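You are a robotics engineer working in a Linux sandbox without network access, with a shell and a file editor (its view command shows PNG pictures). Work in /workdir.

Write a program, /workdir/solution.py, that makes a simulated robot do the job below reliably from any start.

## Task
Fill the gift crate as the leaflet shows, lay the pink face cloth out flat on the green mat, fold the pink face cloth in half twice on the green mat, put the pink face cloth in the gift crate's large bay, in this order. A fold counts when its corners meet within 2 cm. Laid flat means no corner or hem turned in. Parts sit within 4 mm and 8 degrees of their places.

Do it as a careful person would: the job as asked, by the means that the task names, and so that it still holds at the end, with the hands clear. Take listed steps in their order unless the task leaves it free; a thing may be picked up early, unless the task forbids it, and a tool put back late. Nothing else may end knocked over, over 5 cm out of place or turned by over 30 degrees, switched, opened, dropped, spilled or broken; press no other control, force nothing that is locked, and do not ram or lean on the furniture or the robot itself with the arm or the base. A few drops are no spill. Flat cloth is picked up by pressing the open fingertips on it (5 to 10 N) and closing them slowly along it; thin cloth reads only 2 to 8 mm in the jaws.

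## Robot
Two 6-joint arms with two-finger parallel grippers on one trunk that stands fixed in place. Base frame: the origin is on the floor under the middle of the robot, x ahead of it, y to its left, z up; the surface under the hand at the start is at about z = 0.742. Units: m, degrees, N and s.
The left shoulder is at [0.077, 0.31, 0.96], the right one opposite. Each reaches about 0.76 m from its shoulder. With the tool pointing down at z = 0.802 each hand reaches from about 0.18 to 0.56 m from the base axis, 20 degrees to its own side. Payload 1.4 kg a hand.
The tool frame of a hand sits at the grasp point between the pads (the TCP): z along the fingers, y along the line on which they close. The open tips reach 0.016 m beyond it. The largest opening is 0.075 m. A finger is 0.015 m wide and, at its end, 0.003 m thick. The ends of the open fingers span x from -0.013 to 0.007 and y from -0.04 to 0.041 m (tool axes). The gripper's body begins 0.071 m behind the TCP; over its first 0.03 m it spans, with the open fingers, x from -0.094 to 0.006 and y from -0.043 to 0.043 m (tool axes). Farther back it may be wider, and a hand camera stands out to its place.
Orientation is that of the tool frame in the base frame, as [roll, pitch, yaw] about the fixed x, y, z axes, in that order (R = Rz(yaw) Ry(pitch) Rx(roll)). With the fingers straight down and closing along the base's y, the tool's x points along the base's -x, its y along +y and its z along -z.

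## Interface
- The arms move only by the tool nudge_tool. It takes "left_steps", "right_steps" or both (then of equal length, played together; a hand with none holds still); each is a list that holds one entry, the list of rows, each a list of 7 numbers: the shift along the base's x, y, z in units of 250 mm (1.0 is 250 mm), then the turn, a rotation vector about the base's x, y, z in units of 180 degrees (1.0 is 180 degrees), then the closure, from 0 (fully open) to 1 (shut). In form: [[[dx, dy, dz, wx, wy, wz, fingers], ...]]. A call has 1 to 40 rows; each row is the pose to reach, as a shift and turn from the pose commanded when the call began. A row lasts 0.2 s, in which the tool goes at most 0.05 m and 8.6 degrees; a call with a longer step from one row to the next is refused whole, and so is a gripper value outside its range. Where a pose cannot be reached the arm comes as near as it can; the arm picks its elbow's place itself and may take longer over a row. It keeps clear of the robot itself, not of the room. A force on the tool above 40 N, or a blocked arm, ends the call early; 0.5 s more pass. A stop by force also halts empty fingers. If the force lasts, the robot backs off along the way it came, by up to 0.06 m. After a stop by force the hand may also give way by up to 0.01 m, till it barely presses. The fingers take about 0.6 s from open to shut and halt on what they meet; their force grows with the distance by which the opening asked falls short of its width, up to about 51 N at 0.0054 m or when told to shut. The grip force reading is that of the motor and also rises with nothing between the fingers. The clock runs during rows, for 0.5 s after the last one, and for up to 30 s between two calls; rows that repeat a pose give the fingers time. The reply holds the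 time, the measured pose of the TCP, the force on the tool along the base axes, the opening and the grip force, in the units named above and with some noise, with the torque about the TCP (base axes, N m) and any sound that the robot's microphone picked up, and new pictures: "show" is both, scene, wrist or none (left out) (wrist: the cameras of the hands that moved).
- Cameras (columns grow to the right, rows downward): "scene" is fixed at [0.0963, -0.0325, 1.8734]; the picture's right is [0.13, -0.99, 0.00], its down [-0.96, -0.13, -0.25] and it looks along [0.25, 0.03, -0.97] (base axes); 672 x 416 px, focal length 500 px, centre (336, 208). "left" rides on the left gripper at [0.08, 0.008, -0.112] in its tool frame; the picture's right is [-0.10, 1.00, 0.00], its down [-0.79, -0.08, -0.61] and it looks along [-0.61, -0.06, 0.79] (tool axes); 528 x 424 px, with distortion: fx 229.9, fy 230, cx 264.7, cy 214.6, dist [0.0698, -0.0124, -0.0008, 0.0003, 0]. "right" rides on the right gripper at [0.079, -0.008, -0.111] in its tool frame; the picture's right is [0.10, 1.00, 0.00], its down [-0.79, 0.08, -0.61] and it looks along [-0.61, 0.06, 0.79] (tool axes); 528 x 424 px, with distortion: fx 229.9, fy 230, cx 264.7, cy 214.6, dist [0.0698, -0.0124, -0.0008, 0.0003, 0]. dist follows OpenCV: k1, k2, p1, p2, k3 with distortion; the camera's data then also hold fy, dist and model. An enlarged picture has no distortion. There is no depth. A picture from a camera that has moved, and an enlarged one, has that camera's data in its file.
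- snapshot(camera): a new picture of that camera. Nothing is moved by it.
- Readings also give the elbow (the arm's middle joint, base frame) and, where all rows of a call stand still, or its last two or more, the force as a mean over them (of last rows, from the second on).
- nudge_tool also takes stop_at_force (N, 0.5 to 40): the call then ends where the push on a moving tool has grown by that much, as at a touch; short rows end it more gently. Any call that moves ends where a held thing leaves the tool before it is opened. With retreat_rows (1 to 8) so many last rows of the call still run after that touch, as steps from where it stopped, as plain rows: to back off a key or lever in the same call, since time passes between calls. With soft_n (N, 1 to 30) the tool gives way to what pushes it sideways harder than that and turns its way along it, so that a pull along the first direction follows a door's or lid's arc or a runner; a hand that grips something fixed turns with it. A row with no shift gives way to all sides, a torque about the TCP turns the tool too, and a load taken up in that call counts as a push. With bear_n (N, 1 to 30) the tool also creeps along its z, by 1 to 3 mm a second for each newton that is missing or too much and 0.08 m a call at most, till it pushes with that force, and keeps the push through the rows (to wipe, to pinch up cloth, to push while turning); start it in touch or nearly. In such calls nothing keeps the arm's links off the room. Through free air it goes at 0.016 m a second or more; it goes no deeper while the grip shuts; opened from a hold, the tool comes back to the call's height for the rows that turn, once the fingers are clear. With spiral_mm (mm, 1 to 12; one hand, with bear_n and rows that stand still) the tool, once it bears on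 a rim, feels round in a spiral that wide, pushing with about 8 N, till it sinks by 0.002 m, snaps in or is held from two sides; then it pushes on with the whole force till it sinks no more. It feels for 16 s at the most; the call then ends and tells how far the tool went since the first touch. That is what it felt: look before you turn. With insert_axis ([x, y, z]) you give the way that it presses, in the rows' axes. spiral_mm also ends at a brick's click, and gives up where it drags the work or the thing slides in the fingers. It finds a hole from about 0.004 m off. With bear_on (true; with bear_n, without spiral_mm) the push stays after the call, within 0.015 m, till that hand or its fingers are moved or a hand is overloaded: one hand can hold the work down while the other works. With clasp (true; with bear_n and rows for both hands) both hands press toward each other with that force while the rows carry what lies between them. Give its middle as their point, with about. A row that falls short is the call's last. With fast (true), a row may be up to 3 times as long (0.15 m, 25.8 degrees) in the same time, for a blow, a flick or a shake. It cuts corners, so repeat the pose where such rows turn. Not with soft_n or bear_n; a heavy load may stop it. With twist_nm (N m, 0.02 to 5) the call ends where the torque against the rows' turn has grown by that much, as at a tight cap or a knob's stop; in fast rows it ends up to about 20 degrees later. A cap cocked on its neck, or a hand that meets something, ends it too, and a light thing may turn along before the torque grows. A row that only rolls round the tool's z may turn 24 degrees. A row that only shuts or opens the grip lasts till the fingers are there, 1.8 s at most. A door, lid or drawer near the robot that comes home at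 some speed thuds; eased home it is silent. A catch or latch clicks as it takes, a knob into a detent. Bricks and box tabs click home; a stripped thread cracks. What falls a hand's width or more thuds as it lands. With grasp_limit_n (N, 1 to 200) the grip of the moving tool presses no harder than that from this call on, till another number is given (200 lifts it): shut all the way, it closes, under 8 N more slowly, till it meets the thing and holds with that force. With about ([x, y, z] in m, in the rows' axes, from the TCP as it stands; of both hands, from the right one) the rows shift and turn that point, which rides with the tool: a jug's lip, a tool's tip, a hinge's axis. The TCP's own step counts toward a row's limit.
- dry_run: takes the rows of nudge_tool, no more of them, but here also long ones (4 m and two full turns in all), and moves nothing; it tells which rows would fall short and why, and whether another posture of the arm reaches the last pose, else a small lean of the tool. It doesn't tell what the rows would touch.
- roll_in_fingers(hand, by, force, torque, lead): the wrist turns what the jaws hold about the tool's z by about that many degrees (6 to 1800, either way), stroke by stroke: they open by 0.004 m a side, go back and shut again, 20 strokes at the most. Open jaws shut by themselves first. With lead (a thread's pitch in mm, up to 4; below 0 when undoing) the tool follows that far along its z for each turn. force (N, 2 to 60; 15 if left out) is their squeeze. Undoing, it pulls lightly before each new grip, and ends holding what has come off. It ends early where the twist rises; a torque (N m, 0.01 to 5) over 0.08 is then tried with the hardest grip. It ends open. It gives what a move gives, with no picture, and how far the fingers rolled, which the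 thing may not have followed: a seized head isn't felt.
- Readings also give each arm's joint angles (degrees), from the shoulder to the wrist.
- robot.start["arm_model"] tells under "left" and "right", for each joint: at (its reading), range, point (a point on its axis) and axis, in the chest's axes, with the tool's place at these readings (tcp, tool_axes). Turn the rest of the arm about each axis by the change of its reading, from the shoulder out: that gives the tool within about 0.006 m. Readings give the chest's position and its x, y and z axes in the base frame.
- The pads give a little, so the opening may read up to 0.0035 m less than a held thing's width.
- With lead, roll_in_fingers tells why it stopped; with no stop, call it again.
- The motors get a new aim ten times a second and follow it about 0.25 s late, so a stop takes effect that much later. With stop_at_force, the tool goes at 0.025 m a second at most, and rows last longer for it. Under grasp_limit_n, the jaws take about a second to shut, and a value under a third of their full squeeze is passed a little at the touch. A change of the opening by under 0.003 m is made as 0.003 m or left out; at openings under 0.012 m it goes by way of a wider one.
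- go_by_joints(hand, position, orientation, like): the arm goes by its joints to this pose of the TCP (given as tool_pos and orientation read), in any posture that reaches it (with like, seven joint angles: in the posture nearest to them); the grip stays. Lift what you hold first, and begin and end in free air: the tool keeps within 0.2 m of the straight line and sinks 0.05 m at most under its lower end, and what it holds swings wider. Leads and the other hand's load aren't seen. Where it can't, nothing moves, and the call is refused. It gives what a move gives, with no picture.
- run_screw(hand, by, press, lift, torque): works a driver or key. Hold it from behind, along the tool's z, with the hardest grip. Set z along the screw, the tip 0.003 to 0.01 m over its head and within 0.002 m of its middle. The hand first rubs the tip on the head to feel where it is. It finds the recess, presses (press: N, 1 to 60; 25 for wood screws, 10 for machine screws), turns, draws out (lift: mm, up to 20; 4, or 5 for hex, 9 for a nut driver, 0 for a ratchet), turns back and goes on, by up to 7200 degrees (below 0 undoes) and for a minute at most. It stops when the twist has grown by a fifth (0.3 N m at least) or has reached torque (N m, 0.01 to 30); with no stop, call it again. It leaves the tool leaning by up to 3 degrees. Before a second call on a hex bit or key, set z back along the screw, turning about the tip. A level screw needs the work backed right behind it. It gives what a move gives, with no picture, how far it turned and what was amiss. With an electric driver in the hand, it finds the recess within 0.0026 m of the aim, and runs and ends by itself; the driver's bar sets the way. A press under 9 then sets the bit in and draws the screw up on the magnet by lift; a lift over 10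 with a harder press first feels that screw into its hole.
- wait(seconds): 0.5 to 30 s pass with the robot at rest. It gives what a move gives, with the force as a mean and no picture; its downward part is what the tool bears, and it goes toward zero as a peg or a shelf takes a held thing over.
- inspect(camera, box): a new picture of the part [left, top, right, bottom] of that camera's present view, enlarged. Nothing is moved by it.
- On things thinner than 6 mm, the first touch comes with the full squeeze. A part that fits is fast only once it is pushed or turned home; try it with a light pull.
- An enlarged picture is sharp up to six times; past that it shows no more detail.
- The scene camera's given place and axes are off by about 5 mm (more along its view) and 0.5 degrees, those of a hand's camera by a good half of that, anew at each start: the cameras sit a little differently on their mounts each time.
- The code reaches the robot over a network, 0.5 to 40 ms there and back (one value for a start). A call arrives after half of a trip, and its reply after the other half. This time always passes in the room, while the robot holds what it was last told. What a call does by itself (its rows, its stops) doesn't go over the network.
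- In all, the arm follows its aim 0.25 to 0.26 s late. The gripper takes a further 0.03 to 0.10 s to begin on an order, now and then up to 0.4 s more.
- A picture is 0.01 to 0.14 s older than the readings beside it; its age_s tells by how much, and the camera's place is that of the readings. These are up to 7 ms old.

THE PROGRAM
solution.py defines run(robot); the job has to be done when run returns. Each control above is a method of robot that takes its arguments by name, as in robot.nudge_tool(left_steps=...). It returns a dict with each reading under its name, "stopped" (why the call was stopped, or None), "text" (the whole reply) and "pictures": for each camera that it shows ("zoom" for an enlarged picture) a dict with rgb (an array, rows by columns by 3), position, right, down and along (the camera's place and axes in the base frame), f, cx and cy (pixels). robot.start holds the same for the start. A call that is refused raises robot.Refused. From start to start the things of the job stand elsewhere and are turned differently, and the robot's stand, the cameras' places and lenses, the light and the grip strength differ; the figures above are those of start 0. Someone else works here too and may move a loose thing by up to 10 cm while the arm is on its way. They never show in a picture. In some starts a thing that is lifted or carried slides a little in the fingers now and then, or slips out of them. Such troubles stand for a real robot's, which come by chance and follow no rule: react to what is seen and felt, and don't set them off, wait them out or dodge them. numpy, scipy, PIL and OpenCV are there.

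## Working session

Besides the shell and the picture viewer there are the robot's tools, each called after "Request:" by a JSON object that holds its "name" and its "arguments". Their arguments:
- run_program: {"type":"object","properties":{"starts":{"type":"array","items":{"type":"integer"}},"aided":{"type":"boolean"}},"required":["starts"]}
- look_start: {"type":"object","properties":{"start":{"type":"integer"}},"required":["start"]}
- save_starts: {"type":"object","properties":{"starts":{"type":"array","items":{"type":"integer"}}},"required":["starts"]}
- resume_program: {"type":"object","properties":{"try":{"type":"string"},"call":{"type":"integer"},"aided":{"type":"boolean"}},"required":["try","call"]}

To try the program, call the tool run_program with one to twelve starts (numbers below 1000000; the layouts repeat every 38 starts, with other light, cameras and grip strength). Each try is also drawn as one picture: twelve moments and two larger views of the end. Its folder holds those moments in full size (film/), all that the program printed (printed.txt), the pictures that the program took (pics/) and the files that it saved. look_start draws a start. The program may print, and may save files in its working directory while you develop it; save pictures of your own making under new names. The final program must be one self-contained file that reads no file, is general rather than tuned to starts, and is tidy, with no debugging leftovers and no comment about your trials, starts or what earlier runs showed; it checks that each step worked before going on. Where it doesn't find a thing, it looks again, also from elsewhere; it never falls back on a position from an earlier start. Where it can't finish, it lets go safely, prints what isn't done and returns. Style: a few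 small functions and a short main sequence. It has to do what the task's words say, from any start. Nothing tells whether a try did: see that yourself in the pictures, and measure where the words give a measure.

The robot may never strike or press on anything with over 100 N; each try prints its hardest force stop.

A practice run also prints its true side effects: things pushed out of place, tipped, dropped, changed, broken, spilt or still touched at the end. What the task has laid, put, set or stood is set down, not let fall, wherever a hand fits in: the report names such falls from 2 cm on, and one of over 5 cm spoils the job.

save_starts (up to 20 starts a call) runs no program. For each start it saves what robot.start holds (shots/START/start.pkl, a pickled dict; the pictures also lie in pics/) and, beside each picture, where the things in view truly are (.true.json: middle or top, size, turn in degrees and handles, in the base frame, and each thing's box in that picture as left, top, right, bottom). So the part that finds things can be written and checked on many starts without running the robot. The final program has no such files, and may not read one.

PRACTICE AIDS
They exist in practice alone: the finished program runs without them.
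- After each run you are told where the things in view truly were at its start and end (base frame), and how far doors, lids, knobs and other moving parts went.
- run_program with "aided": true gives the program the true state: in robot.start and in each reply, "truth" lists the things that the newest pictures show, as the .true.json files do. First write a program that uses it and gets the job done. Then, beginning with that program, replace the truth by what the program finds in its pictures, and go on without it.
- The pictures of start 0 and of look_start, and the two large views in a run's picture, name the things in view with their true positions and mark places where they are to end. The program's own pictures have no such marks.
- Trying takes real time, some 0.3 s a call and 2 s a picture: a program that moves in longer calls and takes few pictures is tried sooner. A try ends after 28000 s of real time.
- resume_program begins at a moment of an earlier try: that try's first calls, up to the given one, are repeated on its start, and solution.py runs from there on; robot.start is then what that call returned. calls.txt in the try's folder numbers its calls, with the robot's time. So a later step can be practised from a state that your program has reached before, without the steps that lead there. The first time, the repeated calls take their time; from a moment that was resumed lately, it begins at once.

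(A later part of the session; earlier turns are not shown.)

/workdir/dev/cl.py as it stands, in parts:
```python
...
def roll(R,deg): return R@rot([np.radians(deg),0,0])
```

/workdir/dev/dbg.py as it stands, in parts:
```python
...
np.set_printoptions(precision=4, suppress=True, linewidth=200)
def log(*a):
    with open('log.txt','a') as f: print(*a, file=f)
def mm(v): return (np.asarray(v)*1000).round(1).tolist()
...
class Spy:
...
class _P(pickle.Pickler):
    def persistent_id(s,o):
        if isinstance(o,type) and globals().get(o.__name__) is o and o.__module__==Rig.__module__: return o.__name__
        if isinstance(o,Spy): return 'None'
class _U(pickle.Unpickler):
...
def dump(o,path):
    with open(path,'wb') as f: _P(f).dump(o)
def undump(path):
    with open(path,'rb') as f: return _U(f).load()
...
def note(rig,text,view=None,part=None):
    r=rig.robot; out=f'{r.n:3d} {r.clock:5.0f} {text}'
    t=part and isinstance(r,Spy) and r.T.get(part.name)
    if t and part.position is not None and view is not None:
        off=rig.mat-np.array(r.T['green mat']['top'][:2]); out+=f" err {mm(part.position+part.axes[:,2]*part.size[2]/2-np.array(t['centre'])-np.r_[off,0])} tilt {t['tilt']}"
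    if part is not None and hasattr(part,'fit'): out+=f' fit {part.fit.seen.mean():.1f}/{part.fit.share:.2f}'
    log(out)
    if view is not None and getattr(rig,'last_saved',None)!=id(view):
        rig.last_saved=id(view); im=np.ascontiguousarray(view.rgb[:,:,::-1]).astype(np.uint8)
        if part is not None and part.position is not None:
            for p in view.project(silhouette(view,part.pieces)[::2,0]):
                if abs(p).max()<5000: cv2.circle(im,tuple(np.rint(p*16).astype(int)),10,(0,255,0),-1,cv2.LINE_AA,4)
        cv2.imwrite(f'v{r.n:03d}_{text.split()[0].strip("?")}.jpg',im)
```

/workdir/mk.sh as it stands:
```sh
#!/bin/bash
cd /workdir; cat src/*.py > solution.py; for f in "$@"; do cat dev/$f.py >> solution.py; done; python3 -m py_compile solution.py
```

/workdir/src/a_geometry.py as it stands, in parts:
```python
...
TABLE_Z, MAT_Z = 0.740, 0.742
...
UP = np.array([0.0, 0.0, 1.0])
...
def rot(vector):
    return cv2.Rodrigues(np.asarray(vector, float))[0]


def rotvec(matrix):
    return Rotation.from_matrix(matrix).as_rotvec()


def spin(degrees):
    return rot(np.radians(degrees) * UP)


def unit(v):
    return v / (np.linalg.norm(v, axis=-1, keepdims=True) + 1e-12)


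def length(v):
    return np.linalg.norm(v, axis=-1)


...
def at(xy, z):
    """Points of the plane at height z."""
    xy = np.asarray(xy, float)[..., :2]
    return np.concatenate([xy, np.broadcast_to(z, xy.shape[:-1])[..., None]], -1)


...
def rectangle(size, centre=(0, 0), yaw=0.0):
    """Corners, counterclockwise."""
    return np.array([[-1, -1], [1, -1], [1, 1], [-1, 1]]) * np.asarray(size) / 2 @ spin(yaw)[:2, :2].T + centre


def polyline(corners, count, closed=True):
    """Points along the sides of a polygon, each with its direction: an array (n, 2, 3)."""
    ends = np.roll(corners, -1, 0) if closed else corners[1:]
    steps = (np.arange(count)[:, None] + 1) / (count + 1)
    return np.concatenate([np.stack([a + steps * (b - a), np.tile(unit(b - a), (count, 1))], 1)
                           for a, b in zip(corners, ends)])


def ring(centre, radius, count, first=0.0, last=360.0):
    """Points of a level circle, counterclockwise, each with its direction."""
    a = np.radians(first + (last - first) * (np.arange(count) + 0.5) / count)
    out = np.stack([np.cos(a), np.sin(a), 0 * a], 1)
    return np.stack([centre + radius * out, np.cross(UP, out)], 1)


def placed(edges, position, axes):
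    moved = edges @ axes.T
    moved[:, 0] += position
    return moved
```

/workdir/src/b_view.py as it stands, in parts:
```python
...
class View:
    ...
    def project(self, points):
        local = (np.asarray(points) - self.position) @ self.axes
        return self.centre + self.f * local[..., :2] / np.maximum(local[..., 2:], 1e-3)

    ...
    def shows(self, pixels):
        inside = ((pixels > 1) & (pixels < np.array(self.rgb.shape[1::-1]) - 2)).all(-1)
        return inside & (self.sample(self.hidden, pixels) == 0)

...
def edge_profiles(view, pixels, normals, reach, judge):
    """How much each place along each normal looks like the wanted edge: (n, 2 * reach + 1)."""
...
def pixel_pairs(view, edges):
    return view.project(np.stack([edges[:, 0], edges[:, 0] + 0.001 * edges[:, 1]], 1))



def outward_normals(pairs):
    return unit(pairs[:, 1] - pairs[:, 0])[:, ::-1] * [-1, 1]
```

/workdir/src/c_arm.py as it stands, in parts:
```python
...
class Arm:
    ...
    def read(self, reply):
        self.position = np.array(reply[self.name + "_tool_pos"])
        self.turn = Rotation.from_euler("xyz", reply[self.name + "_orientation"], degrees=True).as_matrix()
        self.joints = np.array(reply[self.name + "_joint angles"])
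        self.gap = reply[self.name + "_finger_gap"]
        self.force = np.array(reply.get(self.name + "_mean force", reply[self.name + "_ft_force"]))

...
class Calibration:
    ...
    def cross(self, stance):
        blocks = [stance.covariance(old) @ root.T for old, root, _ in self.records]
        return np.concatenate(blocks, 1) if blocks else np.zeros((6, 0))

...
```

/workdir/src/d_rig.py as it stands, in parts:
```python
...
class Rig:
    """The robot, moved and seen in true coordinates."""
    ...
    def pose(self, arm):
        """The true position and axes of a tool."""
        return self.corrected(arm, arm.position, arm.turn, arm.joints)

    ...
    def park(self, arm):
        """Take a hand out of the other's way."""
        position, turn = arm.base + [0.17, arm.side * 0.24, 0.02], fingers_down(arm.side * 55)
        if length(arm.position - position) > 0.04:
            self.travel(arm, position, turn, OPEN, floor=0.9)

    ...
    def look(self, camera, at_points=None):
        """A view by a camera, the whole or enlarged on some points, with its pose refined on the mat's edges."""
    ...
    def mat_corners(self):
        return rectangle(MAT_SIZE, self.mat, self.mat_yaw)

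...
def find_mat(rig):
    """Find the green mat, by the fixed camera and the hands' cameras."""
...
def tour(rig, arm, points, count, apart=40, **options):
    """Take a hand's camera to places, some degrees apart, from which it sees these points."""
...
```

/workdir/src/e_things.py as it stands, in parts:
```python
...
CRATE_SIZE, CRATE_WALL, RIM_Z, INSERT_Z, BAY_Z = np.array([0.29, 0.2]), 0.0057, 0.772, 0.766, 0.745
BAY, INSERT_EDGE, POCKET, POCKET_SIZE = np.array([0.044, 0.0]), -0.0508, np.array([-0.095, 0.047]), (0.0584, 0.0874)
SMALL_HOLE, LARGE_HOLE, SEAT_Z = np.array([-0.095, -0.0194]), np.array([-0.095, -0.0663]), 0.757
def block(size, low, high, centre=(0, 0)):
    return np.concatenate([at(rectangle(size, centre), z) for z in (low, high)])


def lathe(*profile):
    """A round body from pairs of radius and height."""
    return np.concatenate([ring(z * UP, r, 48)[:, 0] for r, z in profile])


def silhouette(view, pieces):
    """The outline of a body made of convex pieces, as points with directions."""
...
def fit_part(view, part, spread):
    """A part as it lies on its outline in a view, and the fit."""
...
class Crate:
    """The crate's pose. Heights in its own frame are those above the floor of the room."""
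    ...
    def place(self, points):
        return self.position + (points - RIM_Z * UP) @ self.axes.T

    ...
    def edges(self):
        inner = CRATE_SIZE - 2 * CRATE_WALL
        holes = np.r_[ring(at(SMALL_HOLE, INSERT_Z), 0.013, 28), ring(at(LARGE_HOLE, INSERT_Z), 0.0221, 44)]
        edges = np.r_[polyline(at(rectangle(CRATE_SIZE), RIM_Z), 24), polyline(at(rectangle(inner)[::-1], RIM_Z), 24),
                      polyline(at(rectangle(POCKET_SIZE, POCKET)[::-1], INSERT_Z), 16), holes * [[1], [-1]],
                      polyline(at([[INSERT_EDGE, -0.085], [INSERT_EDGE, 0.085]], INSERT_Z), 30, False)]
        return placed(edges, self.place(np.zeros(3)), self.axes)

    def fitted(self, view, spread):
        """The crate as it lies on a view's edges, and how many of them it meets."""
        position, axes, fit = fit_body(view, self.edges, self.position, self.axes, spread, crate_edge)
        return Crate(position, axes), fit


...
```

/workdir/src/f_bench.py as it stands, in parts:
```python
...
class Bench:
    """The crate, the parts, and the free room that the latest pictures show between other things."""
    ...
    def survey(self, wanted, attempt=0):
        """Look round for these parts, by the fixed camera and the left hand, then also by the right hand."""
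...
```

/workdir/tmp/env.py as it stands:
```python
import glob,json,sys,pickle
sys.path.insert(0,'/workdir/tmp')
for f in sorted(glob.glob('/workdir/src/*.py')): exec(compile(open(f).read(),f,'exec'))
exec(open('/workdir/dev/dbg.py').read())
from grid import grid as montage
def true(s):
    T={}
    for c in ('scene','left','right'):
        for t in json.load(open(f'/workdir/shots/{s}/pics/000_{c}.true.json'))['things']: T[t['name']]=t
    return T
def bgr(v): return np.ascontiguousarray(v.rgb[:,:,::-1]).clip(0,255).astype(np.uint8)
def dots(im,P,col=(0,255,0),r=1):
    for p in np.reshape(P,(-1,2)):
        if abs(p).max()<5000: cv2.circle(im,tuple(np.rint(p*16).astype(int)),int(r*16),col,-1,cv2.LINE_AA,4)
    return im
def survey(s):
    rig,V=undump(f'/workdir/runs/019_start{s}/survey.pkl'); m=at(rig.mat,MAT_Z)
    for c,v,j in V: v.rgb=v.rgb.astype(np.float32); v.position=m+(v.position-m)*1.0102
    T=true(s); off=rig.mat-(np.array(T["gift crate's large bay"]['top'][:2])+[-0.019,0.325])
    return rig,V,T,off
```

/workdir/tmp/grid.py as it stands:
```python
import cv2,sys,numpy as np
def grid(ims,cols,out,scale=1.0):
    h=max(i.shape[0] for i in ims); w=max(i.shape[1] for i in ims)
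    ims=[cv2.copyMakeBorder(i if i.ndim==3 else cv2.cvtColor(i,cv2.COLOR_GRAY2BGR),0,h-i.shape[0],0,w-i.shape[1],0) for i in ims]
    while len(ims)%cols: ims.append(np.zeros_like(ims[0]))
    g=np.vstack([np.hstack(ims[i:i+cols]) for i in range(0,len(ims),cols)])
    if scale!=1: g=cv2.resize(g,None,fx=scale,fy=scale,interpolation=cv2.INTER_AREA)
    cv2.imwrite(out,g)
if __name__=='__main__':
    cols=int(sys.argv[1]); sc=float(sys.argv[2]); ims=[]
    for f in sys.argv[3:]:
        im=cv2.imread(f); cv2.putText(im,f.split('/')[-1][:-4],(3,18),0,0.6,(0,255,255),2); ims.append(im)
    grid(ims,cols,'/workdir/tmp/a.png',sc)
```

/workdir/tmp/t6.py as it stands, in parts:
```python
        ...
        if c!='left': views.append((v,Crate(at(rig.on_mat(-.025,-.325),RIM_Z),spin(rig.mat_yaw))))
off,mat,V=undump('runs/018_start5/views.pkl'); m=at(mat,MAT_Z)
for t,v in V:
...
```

View /workdir/tmp/a.png

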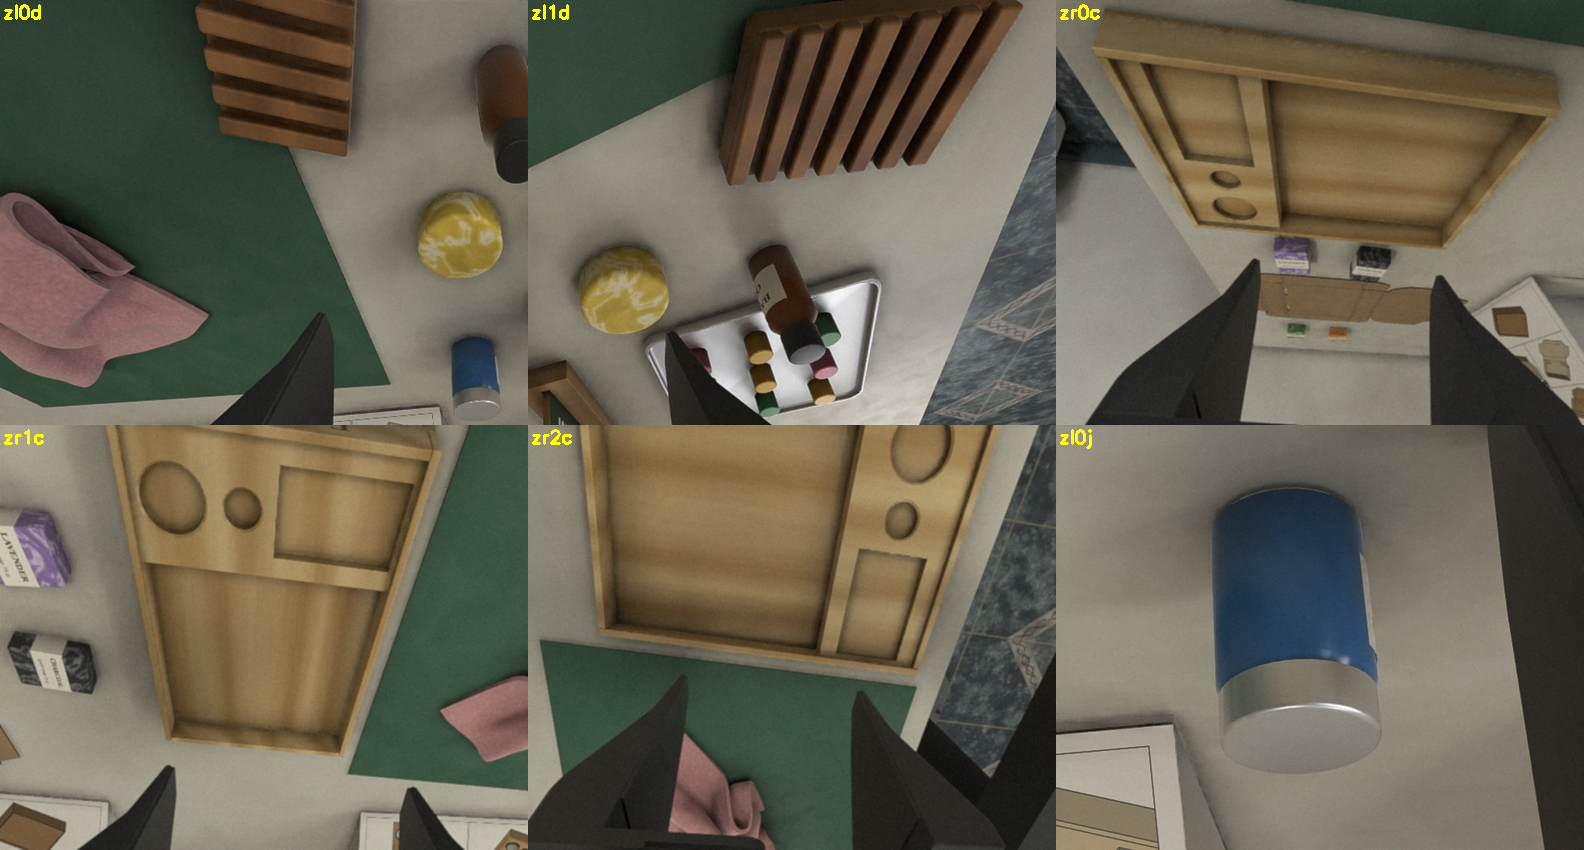

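```bash
cd /workdir && python3 - <<'E'
import re
s=open('dev/dbg.py').read()
s=s.replace("""        if isinstance(o,Spy): return 'None'""","""        if isinstance(o,type(log)) and globals().get(o.__name__) is o: return o.__name__
        if isinstance(o,Spy): return 'None'""")
s=s.replace("""        cv2.imwrite(f'v{r.n:03d}_{text.split()[0].strip("?")}.jpg',im)""","""        cv2.imwrite(f'v{r.n:03d}_{text.split()[0].strip("?")}.jpg',im)
        if KEEP_VIEWS: dump((replace(view,rgb=view.rgb.astype(np.uint8)),part and replace(part),rig.mat,dict(r.T),[(rig.pose(a),a.gap) for a in rig.arms]),f'v{r.n:03d}.pkl')""")
s=s.replace("def log(*a):","KEEP_VIEWS=True\ndef log(*a):")
open('dev/dbg.py','w').write(s)
E
cat > dev/e14.py <<'E'
def run(robot):
    rig=Rig(Spy(robot)); find_mat(rig); rig.look('scene'); bench=Bench(rig); L,R=rig.arms; V=[]
    bench.survey(bench.parts)
    def snap(arm,things):
        v=rig.look(arm.name); V.append((arm.name,'all',replace(v,rgb=v.rgb.astype(np.uint8))))
        for name,P in things:
            c=P.mean(0); px=v.project(P)
            if not v.shows(px).all(): continue
            z=rig.look(arm.name,c+(P-c)*1.25); V.append((arm.name,name,replace(z,rgb=z.rgb.astype(np.uint8))))
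    c=bench.crate
    pk=[(n,c.place(block(s,0.755,0.772,p))) for n,s,p in (('pocket',(0.07,0.1),POCKET),('holes',(0.05,0.09),(-0.095,-0.047)))]
    for _ in tour(rig,R,np.concatenate(c.pieces+[at(rig.mat_corners(),MAT_Z)[:2]]),3): snap(R,pk)
    rig.park(R)
    P=np.concatenate([q for p in bench.parts for q in p.pieces])[::20]
    for _ in tour(rig,L,np.r_[P,at(rig.mat_corners(),MAT_Z)[2:]],5,apart=30): snap(L,[(p.name,np.concatenate(p.pieces)) for p in bench.parts])
    dump((rig.mat,bench.parts,bench.crate,rig.robot.T,V),'views.pkl'); print(len(V))
E
./mk.sh dbg e14
```

```text
(no output)
```

Request:
{"name": "run_program", "arguments": {"starts": [5,6], "aided": true}}

```text
start 5: the program ran to its end; ended at 120 s after 97 calls; force stops 0; side effects: none; picture: runs/023_start5/film.png
truly, at the start (base frame, m): soap dish middle [0.307, 0.153, 0.753], turned -20.0 degrees; round soap middle [0.422, 0.217, 0.752], turned 49.0 degrees; bath oil vial middle [0.338, 0.242, 0.776], turned 86.0 degrees; salt jar middle [0.566, 0.221, 0.773], turned 124.0 degrees; pink face cloth middle [0.436, -0.08, 0.763], its own corners [[0.425, -0.007, 0.746], [0.382, -0.103, 0.745], [0.491, -0.207, 0.745], [0.482, 0.011, 0.747]], 34% lying open; green mat top [0.433, -0.075, 0.742], turned 90.0 degrees; gift crate's large bay top [0.452, -0.4, 0.745], turned 90.0 degrees; green cap middle [0.311, 0.309, 0.753], turned -90.0 degrees; yellow cap middle [0.353, 0.309, 0.753], turned -90.0 degrees; pink cap middle [0.394, 0.309, 0.753], turned -90.0 degrees; pink cap middle [0.311, 0.35, 0.753], turned -90.0 degrees; yellow cap middle [0.353, 0.35, 0.753], turned -90.0 degrees; green cap middle [0.394, 0.35, 0.753], turned -90.0 degrees; cap tray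 middle [0.353, 0.35, 0.744], turned -90.0 degrees; yellow cap middle [0.311, 0.392, 0.753], turned -90.0 degrees; green cap middle [0.353, 0.392, 0.753], turned -90.0 degrees
truly, at the end (base frame, m): soap dish middle [0.307, 0.153, 0.753], turned -20.0 degrees; round soap middle [0.422, 0.217, 0.752], turned 49.0 degrees; bath oil vial middle [0.338, 0.242, 0.776], turned 86.0 degrees; salt jar middle [0.566, 0.221, 0.773], turned 124.0 degrees; pink face cloth middle [0.436, -0.08, 0.763], its own corners [[0.425, -0.007, 0.746], [0.382, -0.103, 0.745], [0.491, -0.207, 0.745], [0.482, 0.011, 0.747]], 34% lying open; gift crate's large bay top [0.452, -0.4, 0.745], turned 90.0 degrees; lavender soap middle [0.368, -0.595, 0.752], turned -86.0 degrees; gift crate middle [0.408, -0.4, 0.756], turned -90.0 degrees; green cap middle [0.311, 0.309, 0.753], turned -90.0 degrees; brown soap box left front ear middle [0.322, -0.709, 0.741], turned to 0.0 degrees (shut 90.0, open 0.0); yellow cap middle [0.353, 0.309, 0.753], turned -90.0 degrees; pink cap middle [0.311, 0.35, 0.753], turned -90.0 degrees; yellow cap middle [0.353, 0.35, 0.753], turned -90.0 degrees; pink cap middle [0.394, 0.309, 0.753], turned -90.0 degrees; yellow cap middle [0.311, 0.392, 0.753], turned -90.0 degrees; green cap middle [0.394, 0.35, 0.753], turned -90.0 degrees
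truly, parts that move: brown soap box left front ear turns from 90 (shut) to 0 (open) degrees: 0 at the start, 0 to 0 on the way, 0 at the end
29

start 6: the program ran to its end; ended at 119 s after 97 calls; force stops 0; side effects: none; picture: runs/023_start6/film.png
truly, at the start (base frame, m): soap dish middle [0.278, 0.391, 0.751], turned 120.0 degrees; round soap middle [0.375, 0.4, 0.752], turned -64.0 degrees; bath oil vial middle [0.546, 0.437, 0.776], turned -114.0 degrees; salt jar middle [0.454, 0.386, 0.773], turned 95.0 degrees; pink face cloth middle [0.415, 0.166, 0.763], its own corners [[0.432, 0.231, 0.748], [0.364, 0.167, 0.745], [0.438, 0.024, 0.745], [0.468, 0.24, 0.746]], 34% lying open; green mat top [0.383, 0.125, 0.742], turned 90.0 degrees; gift crate's large bay top [0.402, -0.2, 0.745], turned 90.0 degrees; green cap middle [0.262, 0.509, 0.753], turned -90.0 degrees; pink cap middle [0.262, 0.55, 0.753], turned -90.0 degrees; yellow cap middle [0.262, 0.591, 0.753], turned -90.0 degrees; yellow cap middle [0.303, 0.509, 0.753], turned -90.0 degrees; yellow cap middle [0.303, 0.55, 0.753], turned -90.0 degrees; green cap middle [0.303, 0.591, 0.753], turned -90.0 degrees; cap tray middle [0.303, 0.55, 0.744], turned -90.0 degrees; pink cap middle [0.344, 0.509, 0.753], turned -90.0 degrees; green cap middle [0.344, 0.55, 0.753], turned -90.0 degrees
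truly, at the end (base frame, m): soap dish middle [0.278, 0.391, 0.751], turned 120.0 degrees; round soap middle [0.375, 0.4, 0.752], turned -64.0 degrees; bath oil vial middle [0.546, 0.437, 0.776], turned -114.0 degrees; salt jar middle [0.454, 0.386, 0.773], turned 95.0 degrees; pink face cloth middle [0.415, 0.166, 0.763], its own corners [[0.432, 0.231, 0.748], [0.364, 0.167, 0.745], [0.438, 0.024, 0.745], [0.468, 0.24, 0.746]], 34% lying open; green mat top [0.383, 0.125, 0.742], turned 90.0 degrees; gift crate's large bay top [0.402, -0.2, 0.745], turned 90.0 degrees; brown soap box left front ear middle [0.271, -0.509, 0.741], turned to 0.0 degrees (shut 90.0, open 0.0); brown soap box wall top middle [0.25, -0.62, 0.741], turned to 0.0 degrees (shut 90.0, open 0.0); brown soap box front wall middle [0.273, -0.62, 0.741], turned to -0.0 degrees (shut 90.0, open 0.0); brown soap box inner wall middle [0.227, -0.62, 0.741], turned to 0.0 degrees (shut 90.0, open 0.0); brown soap box left side middle [0.366, -0.509, 0.741], turned to 0.0 degrees (shut 90.0, open 0.0); brown soap box middle [0.366, -0.62, 0.741], turned -90.0 degrees; lavender soap middle [0.318, -0.395, 0.752], turned -86.0 degrees; brown soap box right front ear middle [0.271, -0.731, 0.741], turned to 0.0 degrees (shut 90.0, open 0.0); pink cap middle [0.344, 0.509, 0.753], turned -90.0 degrees
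truly, parts that move: brown soap box wall top turns from 90 (shut) to 0 (open) degrees: 0 at the start, 0 to 0 on the way, 0 at the end; brown soap box inner wall turns from 90 (shut) to 0 (open) degrees: 0 at the start, 0 to 0 on the way, 0 at the end; brown soap box front wall turns from 90 (shut) to 0 (open) degrees: -0 at the start, -0 to -0 on the way, -0 at the end; brown soap box left front ear turns from 90 (shut) to 0 (open) degrees: 0 at the start, 0 to 0 on the way, 0 at the end; brown soap box left side turns from 90 (shut) to 0 (open) degrees: 0 at the start, 0 to 0 on the way, 0 at the end; brown soap box right front ear turns from 90 (shut) to 0 (open) degrees: 0 at the start, 0 to 0 on the way, 0 at the end; brown soap box right side turns from 90 (shut) to 0 (open) degrees: 0 at the start, 0 to 0 on the way, 0 at the end; brown soap box left back ear turns from 90 (shut) to 0 (open) degrees: 0 at the start, 0 to 0 on the way, 0 at the end
29
```

```bash
cd /workdir && cat > tmp/t10.py <<'E'
exec(open('/workdir/tmp/env.py').read())
def load(s):
    mat,parts,crate,T,V=undump(f'runs/023_start{s}/views.pkl')
    for _,_,v in V: v.rgb=v.rgb.astype(np.float32)
    return mat-np.array(true(s)['green mat']['top'][:2]),{p.name:p for p in parts},crate,T,V
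if __name__=='__main__':
  ims=[]
  for s in (5,6):
    off,parts,crate,T,V=load(s)
    print(s,mm(off),[n for _,n,_ in V])
    for c,n,v in V:
        if n=='soap dish':
            p=parts[n]; t=true(s)[n]; p.position=at(np.array(t['centre'][:2])+off,t['centre'][2]-0.0115); p.axes=spin(t['yaw']+90)
            im=(255*(bgr(v)/255)**0.7).astype(np.uint8)
            for r in p.pieces: dots(im,v.project(r),(255,255,0),1.5)
            ims.append(im)
  montage(ims[:9],3,'tmp/a.png')
E
python3 tmp/t10.py
```

```text
5 [-8.0, -5.0] ['all', 'pocket', 'holes', 'all', 'pocket', 'all', 'holes', 'all', 'soap dish', 'round soap', 'bath oil vial', 'salt jar', 'all', 'round soap', 'bath oil vial', 'salt jar', 'all', 'soap dish', 'round soap', 'bath oil vial', 'salt jar', 'all', 'soap dish', 'round soap', 'bath oil vial', 'all', 'round soap', 'bath oil vial', 'salt jar']
6 [-3.0, 0.0] ['all', 'pocket', 'holes', 'all', 'pocket', 'all', 'holes', 'all', 'soap dish', 'round soap', 'bath oil vial', 'salt jar', 'all', 'round soap', 'bath oil vial', 'salt jar', 'all', 'soap dish', 'round soap', 'bath oil vial', 'salt jar', 'all', 'round soap', 'bath oil vial', 'salt jar', 'all', 'round soap', 'bath oil vial', 'salt jar']
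```

View /workdir/tmp/a.png

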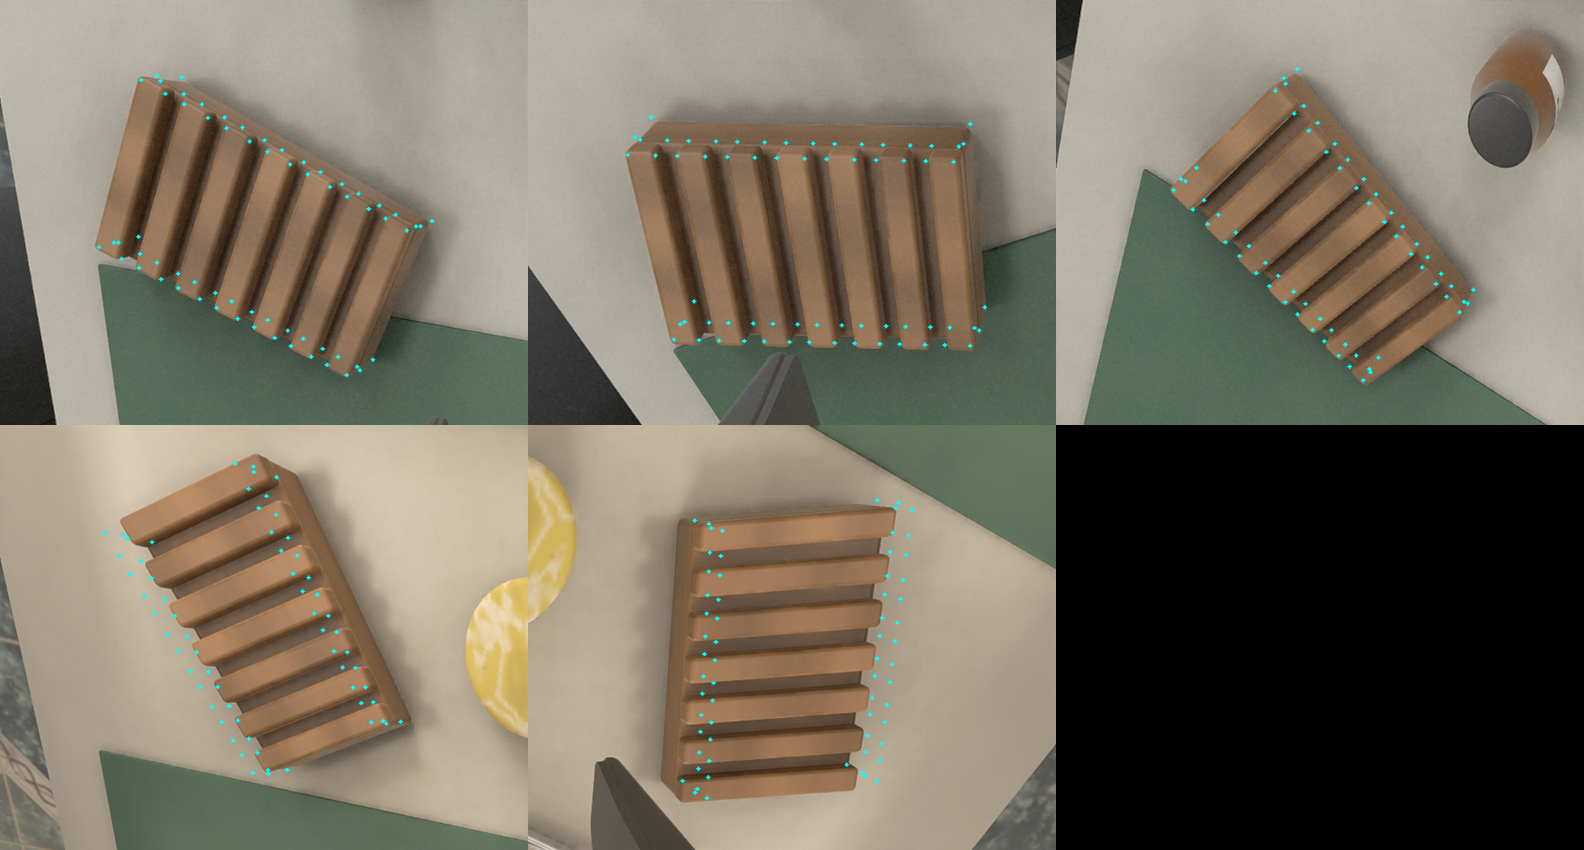

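```bash
cd /workdir && cat > tmp/t11.py <<'E'
__name__='x'; exec(open('/workdir/tmp/t10.py').read())
def bevelled(size,low,high,centre=(0,0),b=0.0008):
    return np.r_[block(np.subtract(size,[2*b,0]),low+b,high-b,centre),block(np.subtract(size,[0,2*b]),low+b,high-b,centre),block(np.subtract(size,2*b),low,high,centre)]
M={'soap dish':(lambda W,L,hb,ws,ls,p,h,b:[bevelled((W,L),0,hb,b=b)]+[bevelled((ws,ls),hb-0.002,h,(0,p*i),b) for i in range(-3,4)],[56,85,13,56,8.5,12.5,23,0.8]),
 'round soap':(lambda r,h,a,b,c:[lathe((r-a,0),(r-c*a/0.005,c*b/0.005),(r,b),(r,h-b),(r-c*a/0.005,h-c*b/0.005),(r-a,h))],[25.6,24,4.5,5,1.5]),
 'bath oil vial':(lambda r,hs,rn,hn,rc,hc,h,b:[lathe((r-b,0),(r,b),(r,hs),(rn,hn)),lathe((rc,hc),(rc,h-0.0005),(rc-0.0005,h))],[11.8,48,7,56,8.4,56,71.5,1]),
 'salt jar':(lambda r,hb,rl,h,b,c:[lathe((r-b,0),(r,b),(r,hb),(rl,hb+0.001),(rl,h-c),(rl-c,h))],[20.8,50,20.2,66,1.5,1.2])}
def sd(v,pieces,P):
    out=np.full(len(P),1e9)
    for q in pieces:
        px=v.project(q); H=px[cv2.convexHull(np.float32(px),returnPoints=False)[:,0]]
        e=unit(np.roll(H,-1,0)-H); n=np.stack([e[:,1],-e[:,0]],1); n*=np.sign(((H-H.mean(0))*n).sum(1))[:,None]
        out=np.minimum(out,((P[:,None]-H)*n).sum(-1).max(1))
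    return out
D={s:load(s) for s in (5,6)}; ims=[]
for name,(shape,th0) in M.items():
    th=np.array(th0,float); items=[]
    for s,(off,parts,crate,T,V) in D.items():
        t=true(s)[name]
        for c,n,v in V:
            if n==name:
                p=replace(parts[n],shape=shape(*th/1000)); p.position=at(p.position,t['foot_top_z'][0]+(0.0012 if t['tilt'] else 0))
                a=unit(p.position-v.position); p,f=fit_part(v,p,(0.003,0.003,0.0003,1 if t['tilt'] else 0.01,1 if t['tilt'] else .01,2)); items.append([v,p,None,p.position,t['tilt']])
    for it in range(3):
        for I in items:
            v,p=I[:2]; E=silhouette(v,p.pieces); pr=pixel_pairs(v,E); nr=outward_normals(pr)
            S,seen=edge_profiles(v,pr[:,0],nr,6,p.edge); k=S[:,1:-1].argmax(1)+1; b,m,a=(S[np.arange(len(k)),k+j] for j in(-1,0,1))
            o=k-6+np.clip((a-b)/(4*m-2*(a+b)+1e-9),-1,1); ok=seen&(m>0.025)&(m>=np.maximum(a,b)); I[2]=(pr[:,0]+o[:,None]*nr)[ok]
        def res(x):
            sh=shape(*x[:len(th)]/1000); R=[(x[:len(th)]-th0)/3]
            for I,y in zip(items,x[len(th):].reshape(-1,6)):
                v,p,P,p0,tl=I; ax=p.axes@rot(np.radians(y[3:])); pos=p.position+y[:3]/1000; sc=length(pos-v.position)/v.f*1000
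                R+=[sd(v,[q@ax.T+pos for q in sh],P)*sc/0.15, [5*((pos-p0)@unit(p0-v.position))/0.001],y[:3]/5,np.degrees(rotvec(ax)[:0]),5*np.degrees(ax[:2,2])/(1.5 if tl else 0.2),y[5:]/2]
            return np.concatenate(R)
        r=least_squares(res,np.r_[th,np.zeros(6*len(items))],loss='soft_l1',diff_step=None,max_nfev=15); th=r.x[:len(th)]
        for I,y in zip(items,r.x[len(th):].reshape(-1,6)): I[1]=replace(I[1],shape=shape(*th/1000),position=I[1].position+y[:3]/1000,axes=I[1].axes@rot(np.radians(y[3:])))
    print(name,th.round(2),'median',np.median(abs(r.fun))*0.15,[round(1000*(I[1].position-I[3])@unit(I[3]-I[0].position),1) for I in items])
    for v,p,P,_,_ in items[:1]+items[-2:]:
        im=(255*(bgr(v)/255)**0.7).astype(np.uint8); dots(im,v.project(silhouette(v,p.pieces)[:,0]),(0,255,0),1); ims.append(im)
montage(ims,4,'tmp/a.png',0.75)
E
time python3 tmp/t11.py
```

```text
soap dish [55.7  84.91 17.05 56.1   7.88 12.86 23.14  1.11] median 0.037719286178746286 [np.float64(0.3), np.float64(0.1), np.float64(-0.0), np.float64(-0.1), np.float64(-1.9)]
round soap [26.02 24.06  1.27  2.47  2.13] median 0.04732700691517974 [np.float64(0.2), np.float64(-0.1), np.float64(0.4), np.float64(-0.3), np.float64(0.1), np.float64(-0.5), np.float64(-0.9), np.float64(-1.2), np.float64(0.2), np.float64(0.2)]
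bath oil vial [11.82 52.44  7.   56.    8.62 56.   76.69  6.74] median 0.06540217761702286 [np.float64(0.2), np.float64(-0.1), np.float64(0.1), np.float64(-0.0), np.float64(-0.4), np.float64(-0.0), np.float64(-0.1), np.float64(-0.5), np.float64(-0.0), np.float64(0.8)]
salt jar [21.   44.15 20.37 65.22  0.06  1.46] median 0.14785886081156166 [np.float64(-0.3), np.float64(-0.2), np.float64(0.1), np.float64(-0.0), np.float64(0.1), np.float64(-0.4), np.float64(1.2), np.float64(-0.8), np.float64(1.0)]
real	1m5.373s
user	1m10.472s
sys	0m0.427s
```

View /workdir/tmp/a.png

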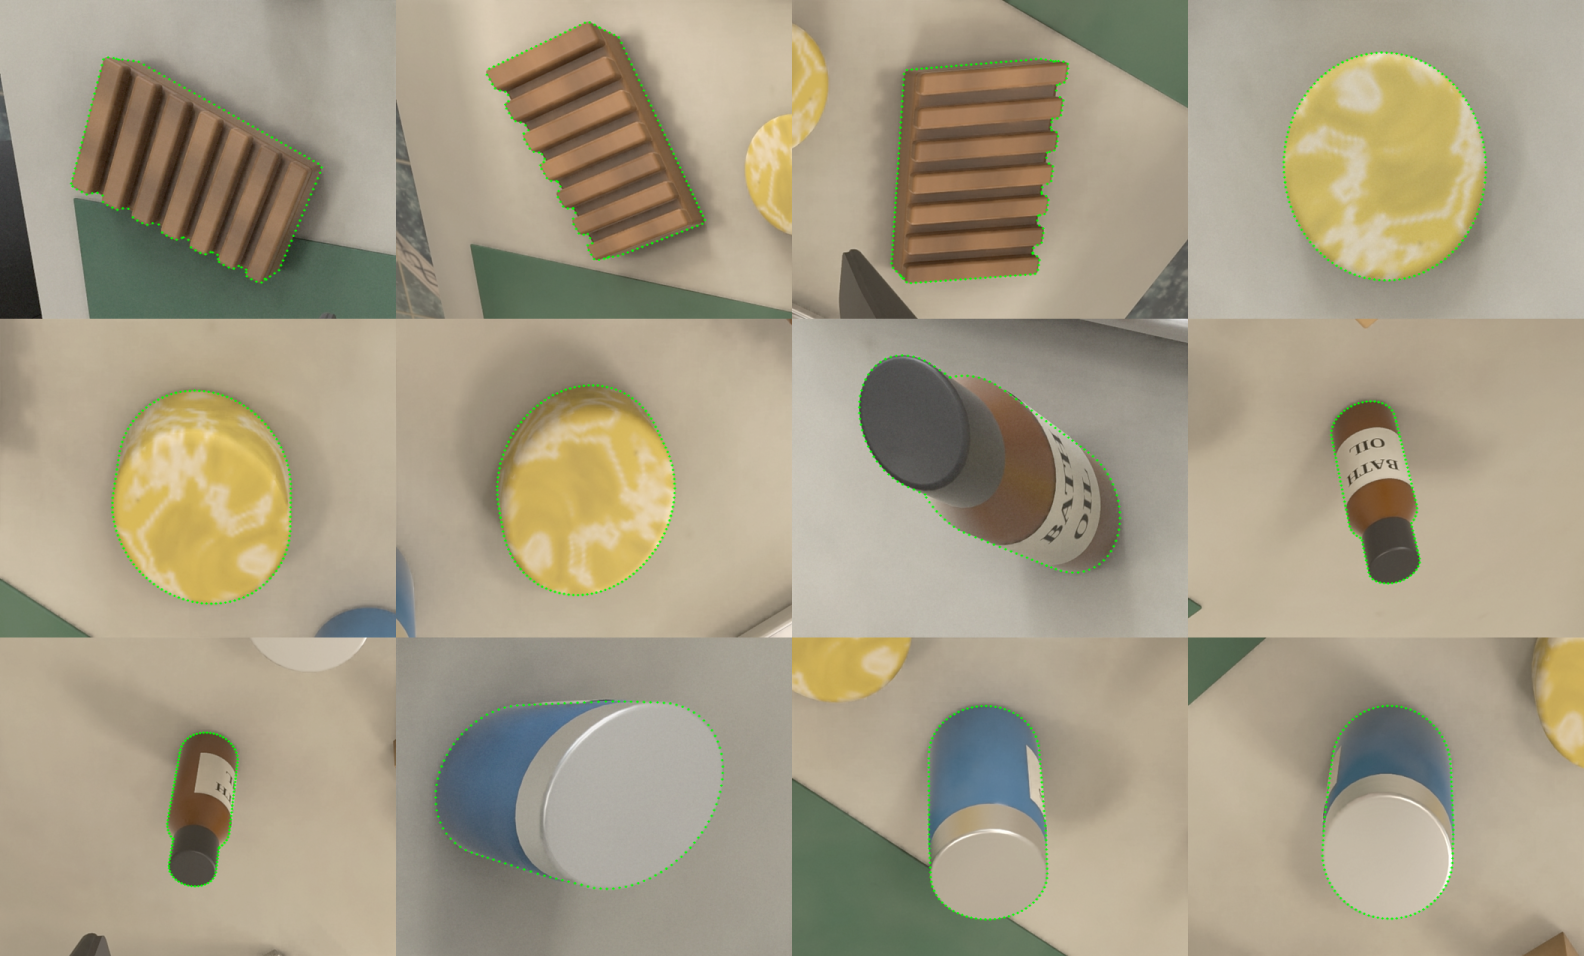

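```bash
cd /workdir && cat > tmp/t12.py <<'E'
__name__='x'; exec(open('/workdir/tmp/t10.py').read())
ims=[]
for s in (5,6):
    off,parts,crate,T,V=load(s)
    for c,n,v in V:
        if n=='all' and c=='right':
            cr,f=crate.fitted(v,(0.003,0.003,0.003,0.5,0.5,1)); print(s,mm(cr.position),np.degrees(rotvec(cr.axes)).round(2),f.met.sum(),f.share)
        if n in('pocket','holes'):
            cr2,f=cr.fitted(v,(0.001,0.001,0.001,0.1,0.1,0.3)); print('   ',mm(cr2.position-cr.position))
            im=(255*(bgr(v)/255)**0.9).astype(np.uint8); dots(im,v.project(cr2.edges[:,0]),(0,255,0),1)
            for z,col in ((0.762,(255,0,0)),):
                E=np.r_[ring(at(SMALL_HOLE,z),0.013,20),ring(at(LARGE_HOLE,z),0.0221,30),polyline(at(rectangle(POCKET_SIZE,POCKET),z),8)][:,0]
                dots(im,v.project(cr2.place(E)),col,1)
            ims.append(im)
montage([ims[i] for i in (0,1,2,3,5,7)],3,'tmp/a.png')
E
time python3 tmp/t12.py
```

```text
5 [399.4, -404.8, 773.3] [-0.72  0.13 -0.11] 291 0.8128491620111732
    [-0.1, -0.4, -0.1]
    [-0.0, -1.4, 0.2]
5 [399.9, -404.9, 772.2] [-0.07 -0.05 -0.09] 260 0.9154929577464789
    [-0.3, 0.3, -0.1]
5 [399.0, -405.0, 772.0] [-0.12  0.27 -0.07] 287 0.803921568627451
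    [0.5, 0.4, 0.8]
6 [347.8, -198.3, 772.4] [-0.06  0.14 -1.19] 256 0.7150837988826816
    [-0.7, 0.8, 0.6]
    [-0.7, -0.4, -0.0]
6 [346.5, -198.8, 771.3] [ 0.11  0.36 -1.48] 246 0.8065573770491803
    [-0.1, 0.4, 0.7]
6 [348.9, -198.3, 771.2] [-0.15  0.45 -1.54] 297 0.954983922829582
    [0.4, -0.1, 0.3]
real	0m1.797s
user	0m1.921s
sys	0m0.244s
```

View /workdir/tmp/a.png

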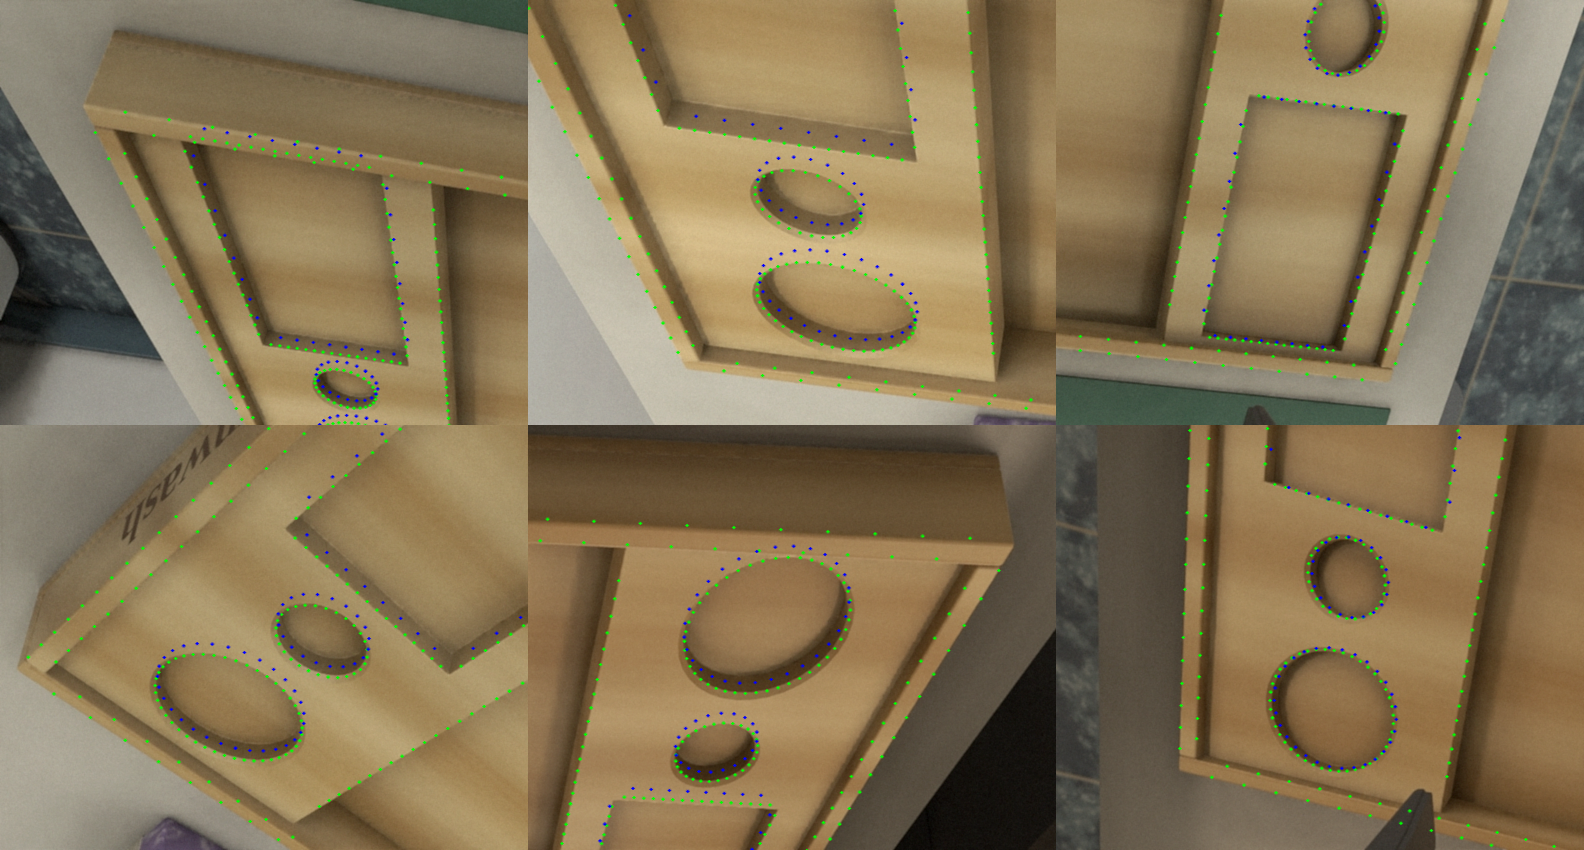

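```bash
cd /workdir && cat > tmp/t13.py <<'E'
__name__='x'; exec(open('/workdir/tmp/t10.py').read())
names='X Y wall zi xe px py pw pl sx sy sr lx ly lr zh zf'.split()
th0=np.array([290,200,5.7,766.5,-50.8,-95,47,58.4,87.4,-95,-19.4,13,-95,-66.3,22.1,766,760.5])
def edges(th):
    X,Y,w,zi,xe,px,py,pw,pl,sx,sy,sr,lx,ly,lr,zh,zf=th/1000
    G=[polyline(at(rectangle((X,Y)),RIM_Z),24),polyline(at(rectangle((X-2*w,Y-2*w))[::-1],RIM_Z),24),polyline(at(rectangle((pw,pl),(px,py))[::-1],zi),16),
       np.r_[ring(at((sx,sy),zh),sr,28),ring(at((lx,ly),zh),lr,44)]*[[1],[-1]],polyline(at([[xe,-0.085],[xe,0.085]],zi),30,False),
       np.r_[polyline(at(rectangle((pw,pl),(px,py)),zf),16),ring(at((sx,sy),zf),sr,28),ring(at((lx,ly),zf),lr,44)]]
    return np.concatenate(G),np.concatenate([[i]*len(g) for i,g in enumerate(G)])
items=[]
for s in (5,6):
    off,parts,crate,T,V=load(s)
    for c,n,v in V:
        if n=='all' and c=='right': cr,f=crate.fitted(v,(0.003,0.003,0.003,0.5,0.5,1))
        if n in('pocket','holes') or (n=='all' and c=='right'): items.append([v,cr])
th=th0.copy()
for it,reach in enumerate((7,5,4,3)):
    E,g=edges(th); meas=[]
    for v,cr in items:
        W=placed(E,cr.place(np.zeros(3)),cr.axes); pr=pixel_pairs(v,W); nr=outward_normals(pr); r=max(2,int(reach*min(v.f/600,1)))
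        S,seen=edge_profiles(v,pr[:,0],nr,r,crate_edge); k=S[:,1:-1].argmax(1)+1; b,m,a=(S[np.arange(len(k)),k+j] for j in(-1,0,1))
        o=k-r+np.clip((a-b)/(4*m-2*(a+b)+1e-9),-1,1); ok=seen&(m>0.015)&(m>=np.maximum(a,b))
        out=np.cross(W[:,1],UP); facing=(out*unit(v.position-W[:,0])).sum(1)
        ok&=np.where(g==5,facing<-0.15,True)
        ok&=np.where((g==2)|(g==3),facing>0.1,True) if it>0 and 0 else True
        meas.append((ok,pr[:,0]+o[:,None]*nr,nr))
    def res(x,split=False):
        E,_=edges(x[:len(th)]); R=[]
        for (v,cr),(ok,P,nr),y in zip(items,meas,x[len(th):].reshape(-1,6)):
            c=Crate(cr.position+y[:3]/1000,cr.axes@rot(np.radians(y[3:]))); W=c.place(E[:,0])
            R.append((((v.project(W)-P)*nr).sum(1)*length(W-v.position)/v.f*1000/0.2)[ok])
        if split: return np.concatenate(R),np.concatenate([g[ok] for ok,_,_ in meas])
        return np.concatenate(R+[(x[:len(th)]-th0)/np.r_[0.02,0.02,[3]*15],x[len(th):]/3])
    r=least_squares(res,np.r_[th,np.zeros(6*len(items))],loss='soft_l1',max_nfev=20); th=r.x[:len(th)]
    for I,y in zip(items,r.x[len(th):].reshape(-1,6)): I[1]=Crate(I[1].position+y[:3]/1000,I[1].axes@rot(np.radians(y[3:])))
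    R,gg=res(r.x,True); print(dict(zip(names,th.round(1).tolist())),[((gg==i).sum().item(),round(float(np.median(abs(R[gg==i])))*0.2,2)) for i in range(6)])
print([round(I[1].position[2],4).item() for I in items])
ims=[]
for v,cr in items:
    if v.f>300:
        E,g=edges(th); im=(255*(bgr(v)/255)**0.9).astype(np.uint8); dots(im,v.project(cr.place(E[g<5,0])),(0,255,0),0.8); dots(im,v.project(cr.place(E[g==5,0])),(255,0,0),0.8); ims.append(im)
montage([ims[i] for i in (0,1,2,3,5,7)],3,'tmp/a.png')
E
time python3 tmp/t13.py
```

```text
{'X': 290.0, 'Y': 200.0, 'wall': 5.7, 'zi': 766.6, 'xe': -50.6, 'px': -94.7, 'py': 46.6, 'pw': 58.5, 'pl': 86.7, 'sx': -94.7, 'sy': -19.7, 'sr': 12.8, 'lx': -94.6, 'ly': -66.7, 'lr': 22.1, 'zh': 765.3, 'zf': 758.4} [(653, 0.39), (528, 0.33), (730, 0.31), (818, 0.5), (355, 0.3), (386, 0.75)]
{'X': 290.0, 'Y': 199.9, 'wall': 5.7, 'zi': 766.5, 'xe': -50.5, 'px': -94.7, 'py': 46.5, 'pw': 58.5, 'pl': 86.6, 'sx': -94.6, 'sy': -19.7, 'sr': 12.8, 'lx': -94.6, 'ly': -66.8, 'lr': 22.1, 'zh': 765.2, 'zf': 758.0} [(655, 0.18), (533, 0.23), (727, 0.15), (818, 0.31), (355, 0.09), (499, 0.4)]
{'X': 290.0, 'Y': 199.9, 'wall': 5.7, 'zi': 766.5, 'xe': -50.5, 'px': -94.7, 'py': 46.5, 'pw': 58.5, 'pl': 86.7, 'sx': -94.6, 'sy': -19.8, 'sr': 12.9, 'lx': -94.6, 'ly': -66.8, 'lr': 22.1, 'zh': 765.2, 'zf': 757.8} [(658, 0.16), (527, 0.21), (728, 0.14), (819, 0.3), (355, 0.09), (517, 0.48)]
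{'X': 290.0, 'Y': 199.9, 'wall': 5.7, 'zi': 766.6, 'xe': -50.5, 'px': -94.7, 'py': 46.5, 'pw': 58.5, 'pl': 86.7, 'sx': -94.6, 'sy': -19.8, 'sr': 12.9, 'lx': -94.6, 'ly': -66.8, 'lr': 22.1, 'zh': 765.2, 'zf': 757.8} [(658, 0.16), (527, 0.21), (728, 0.13), (816, 0.3), (355, 0.09), (521, 0.47)]
[0.7734, 0.7735, 0.7734, 0.7722, 0.7725, 0.7712, 0.7703, 0.7728, 0.772, 0.772, 0.7709, 0.7703, 0.7712, 0.7722]
real	0m9.717s
user	0m11.180s
sys	0m0.206s
```

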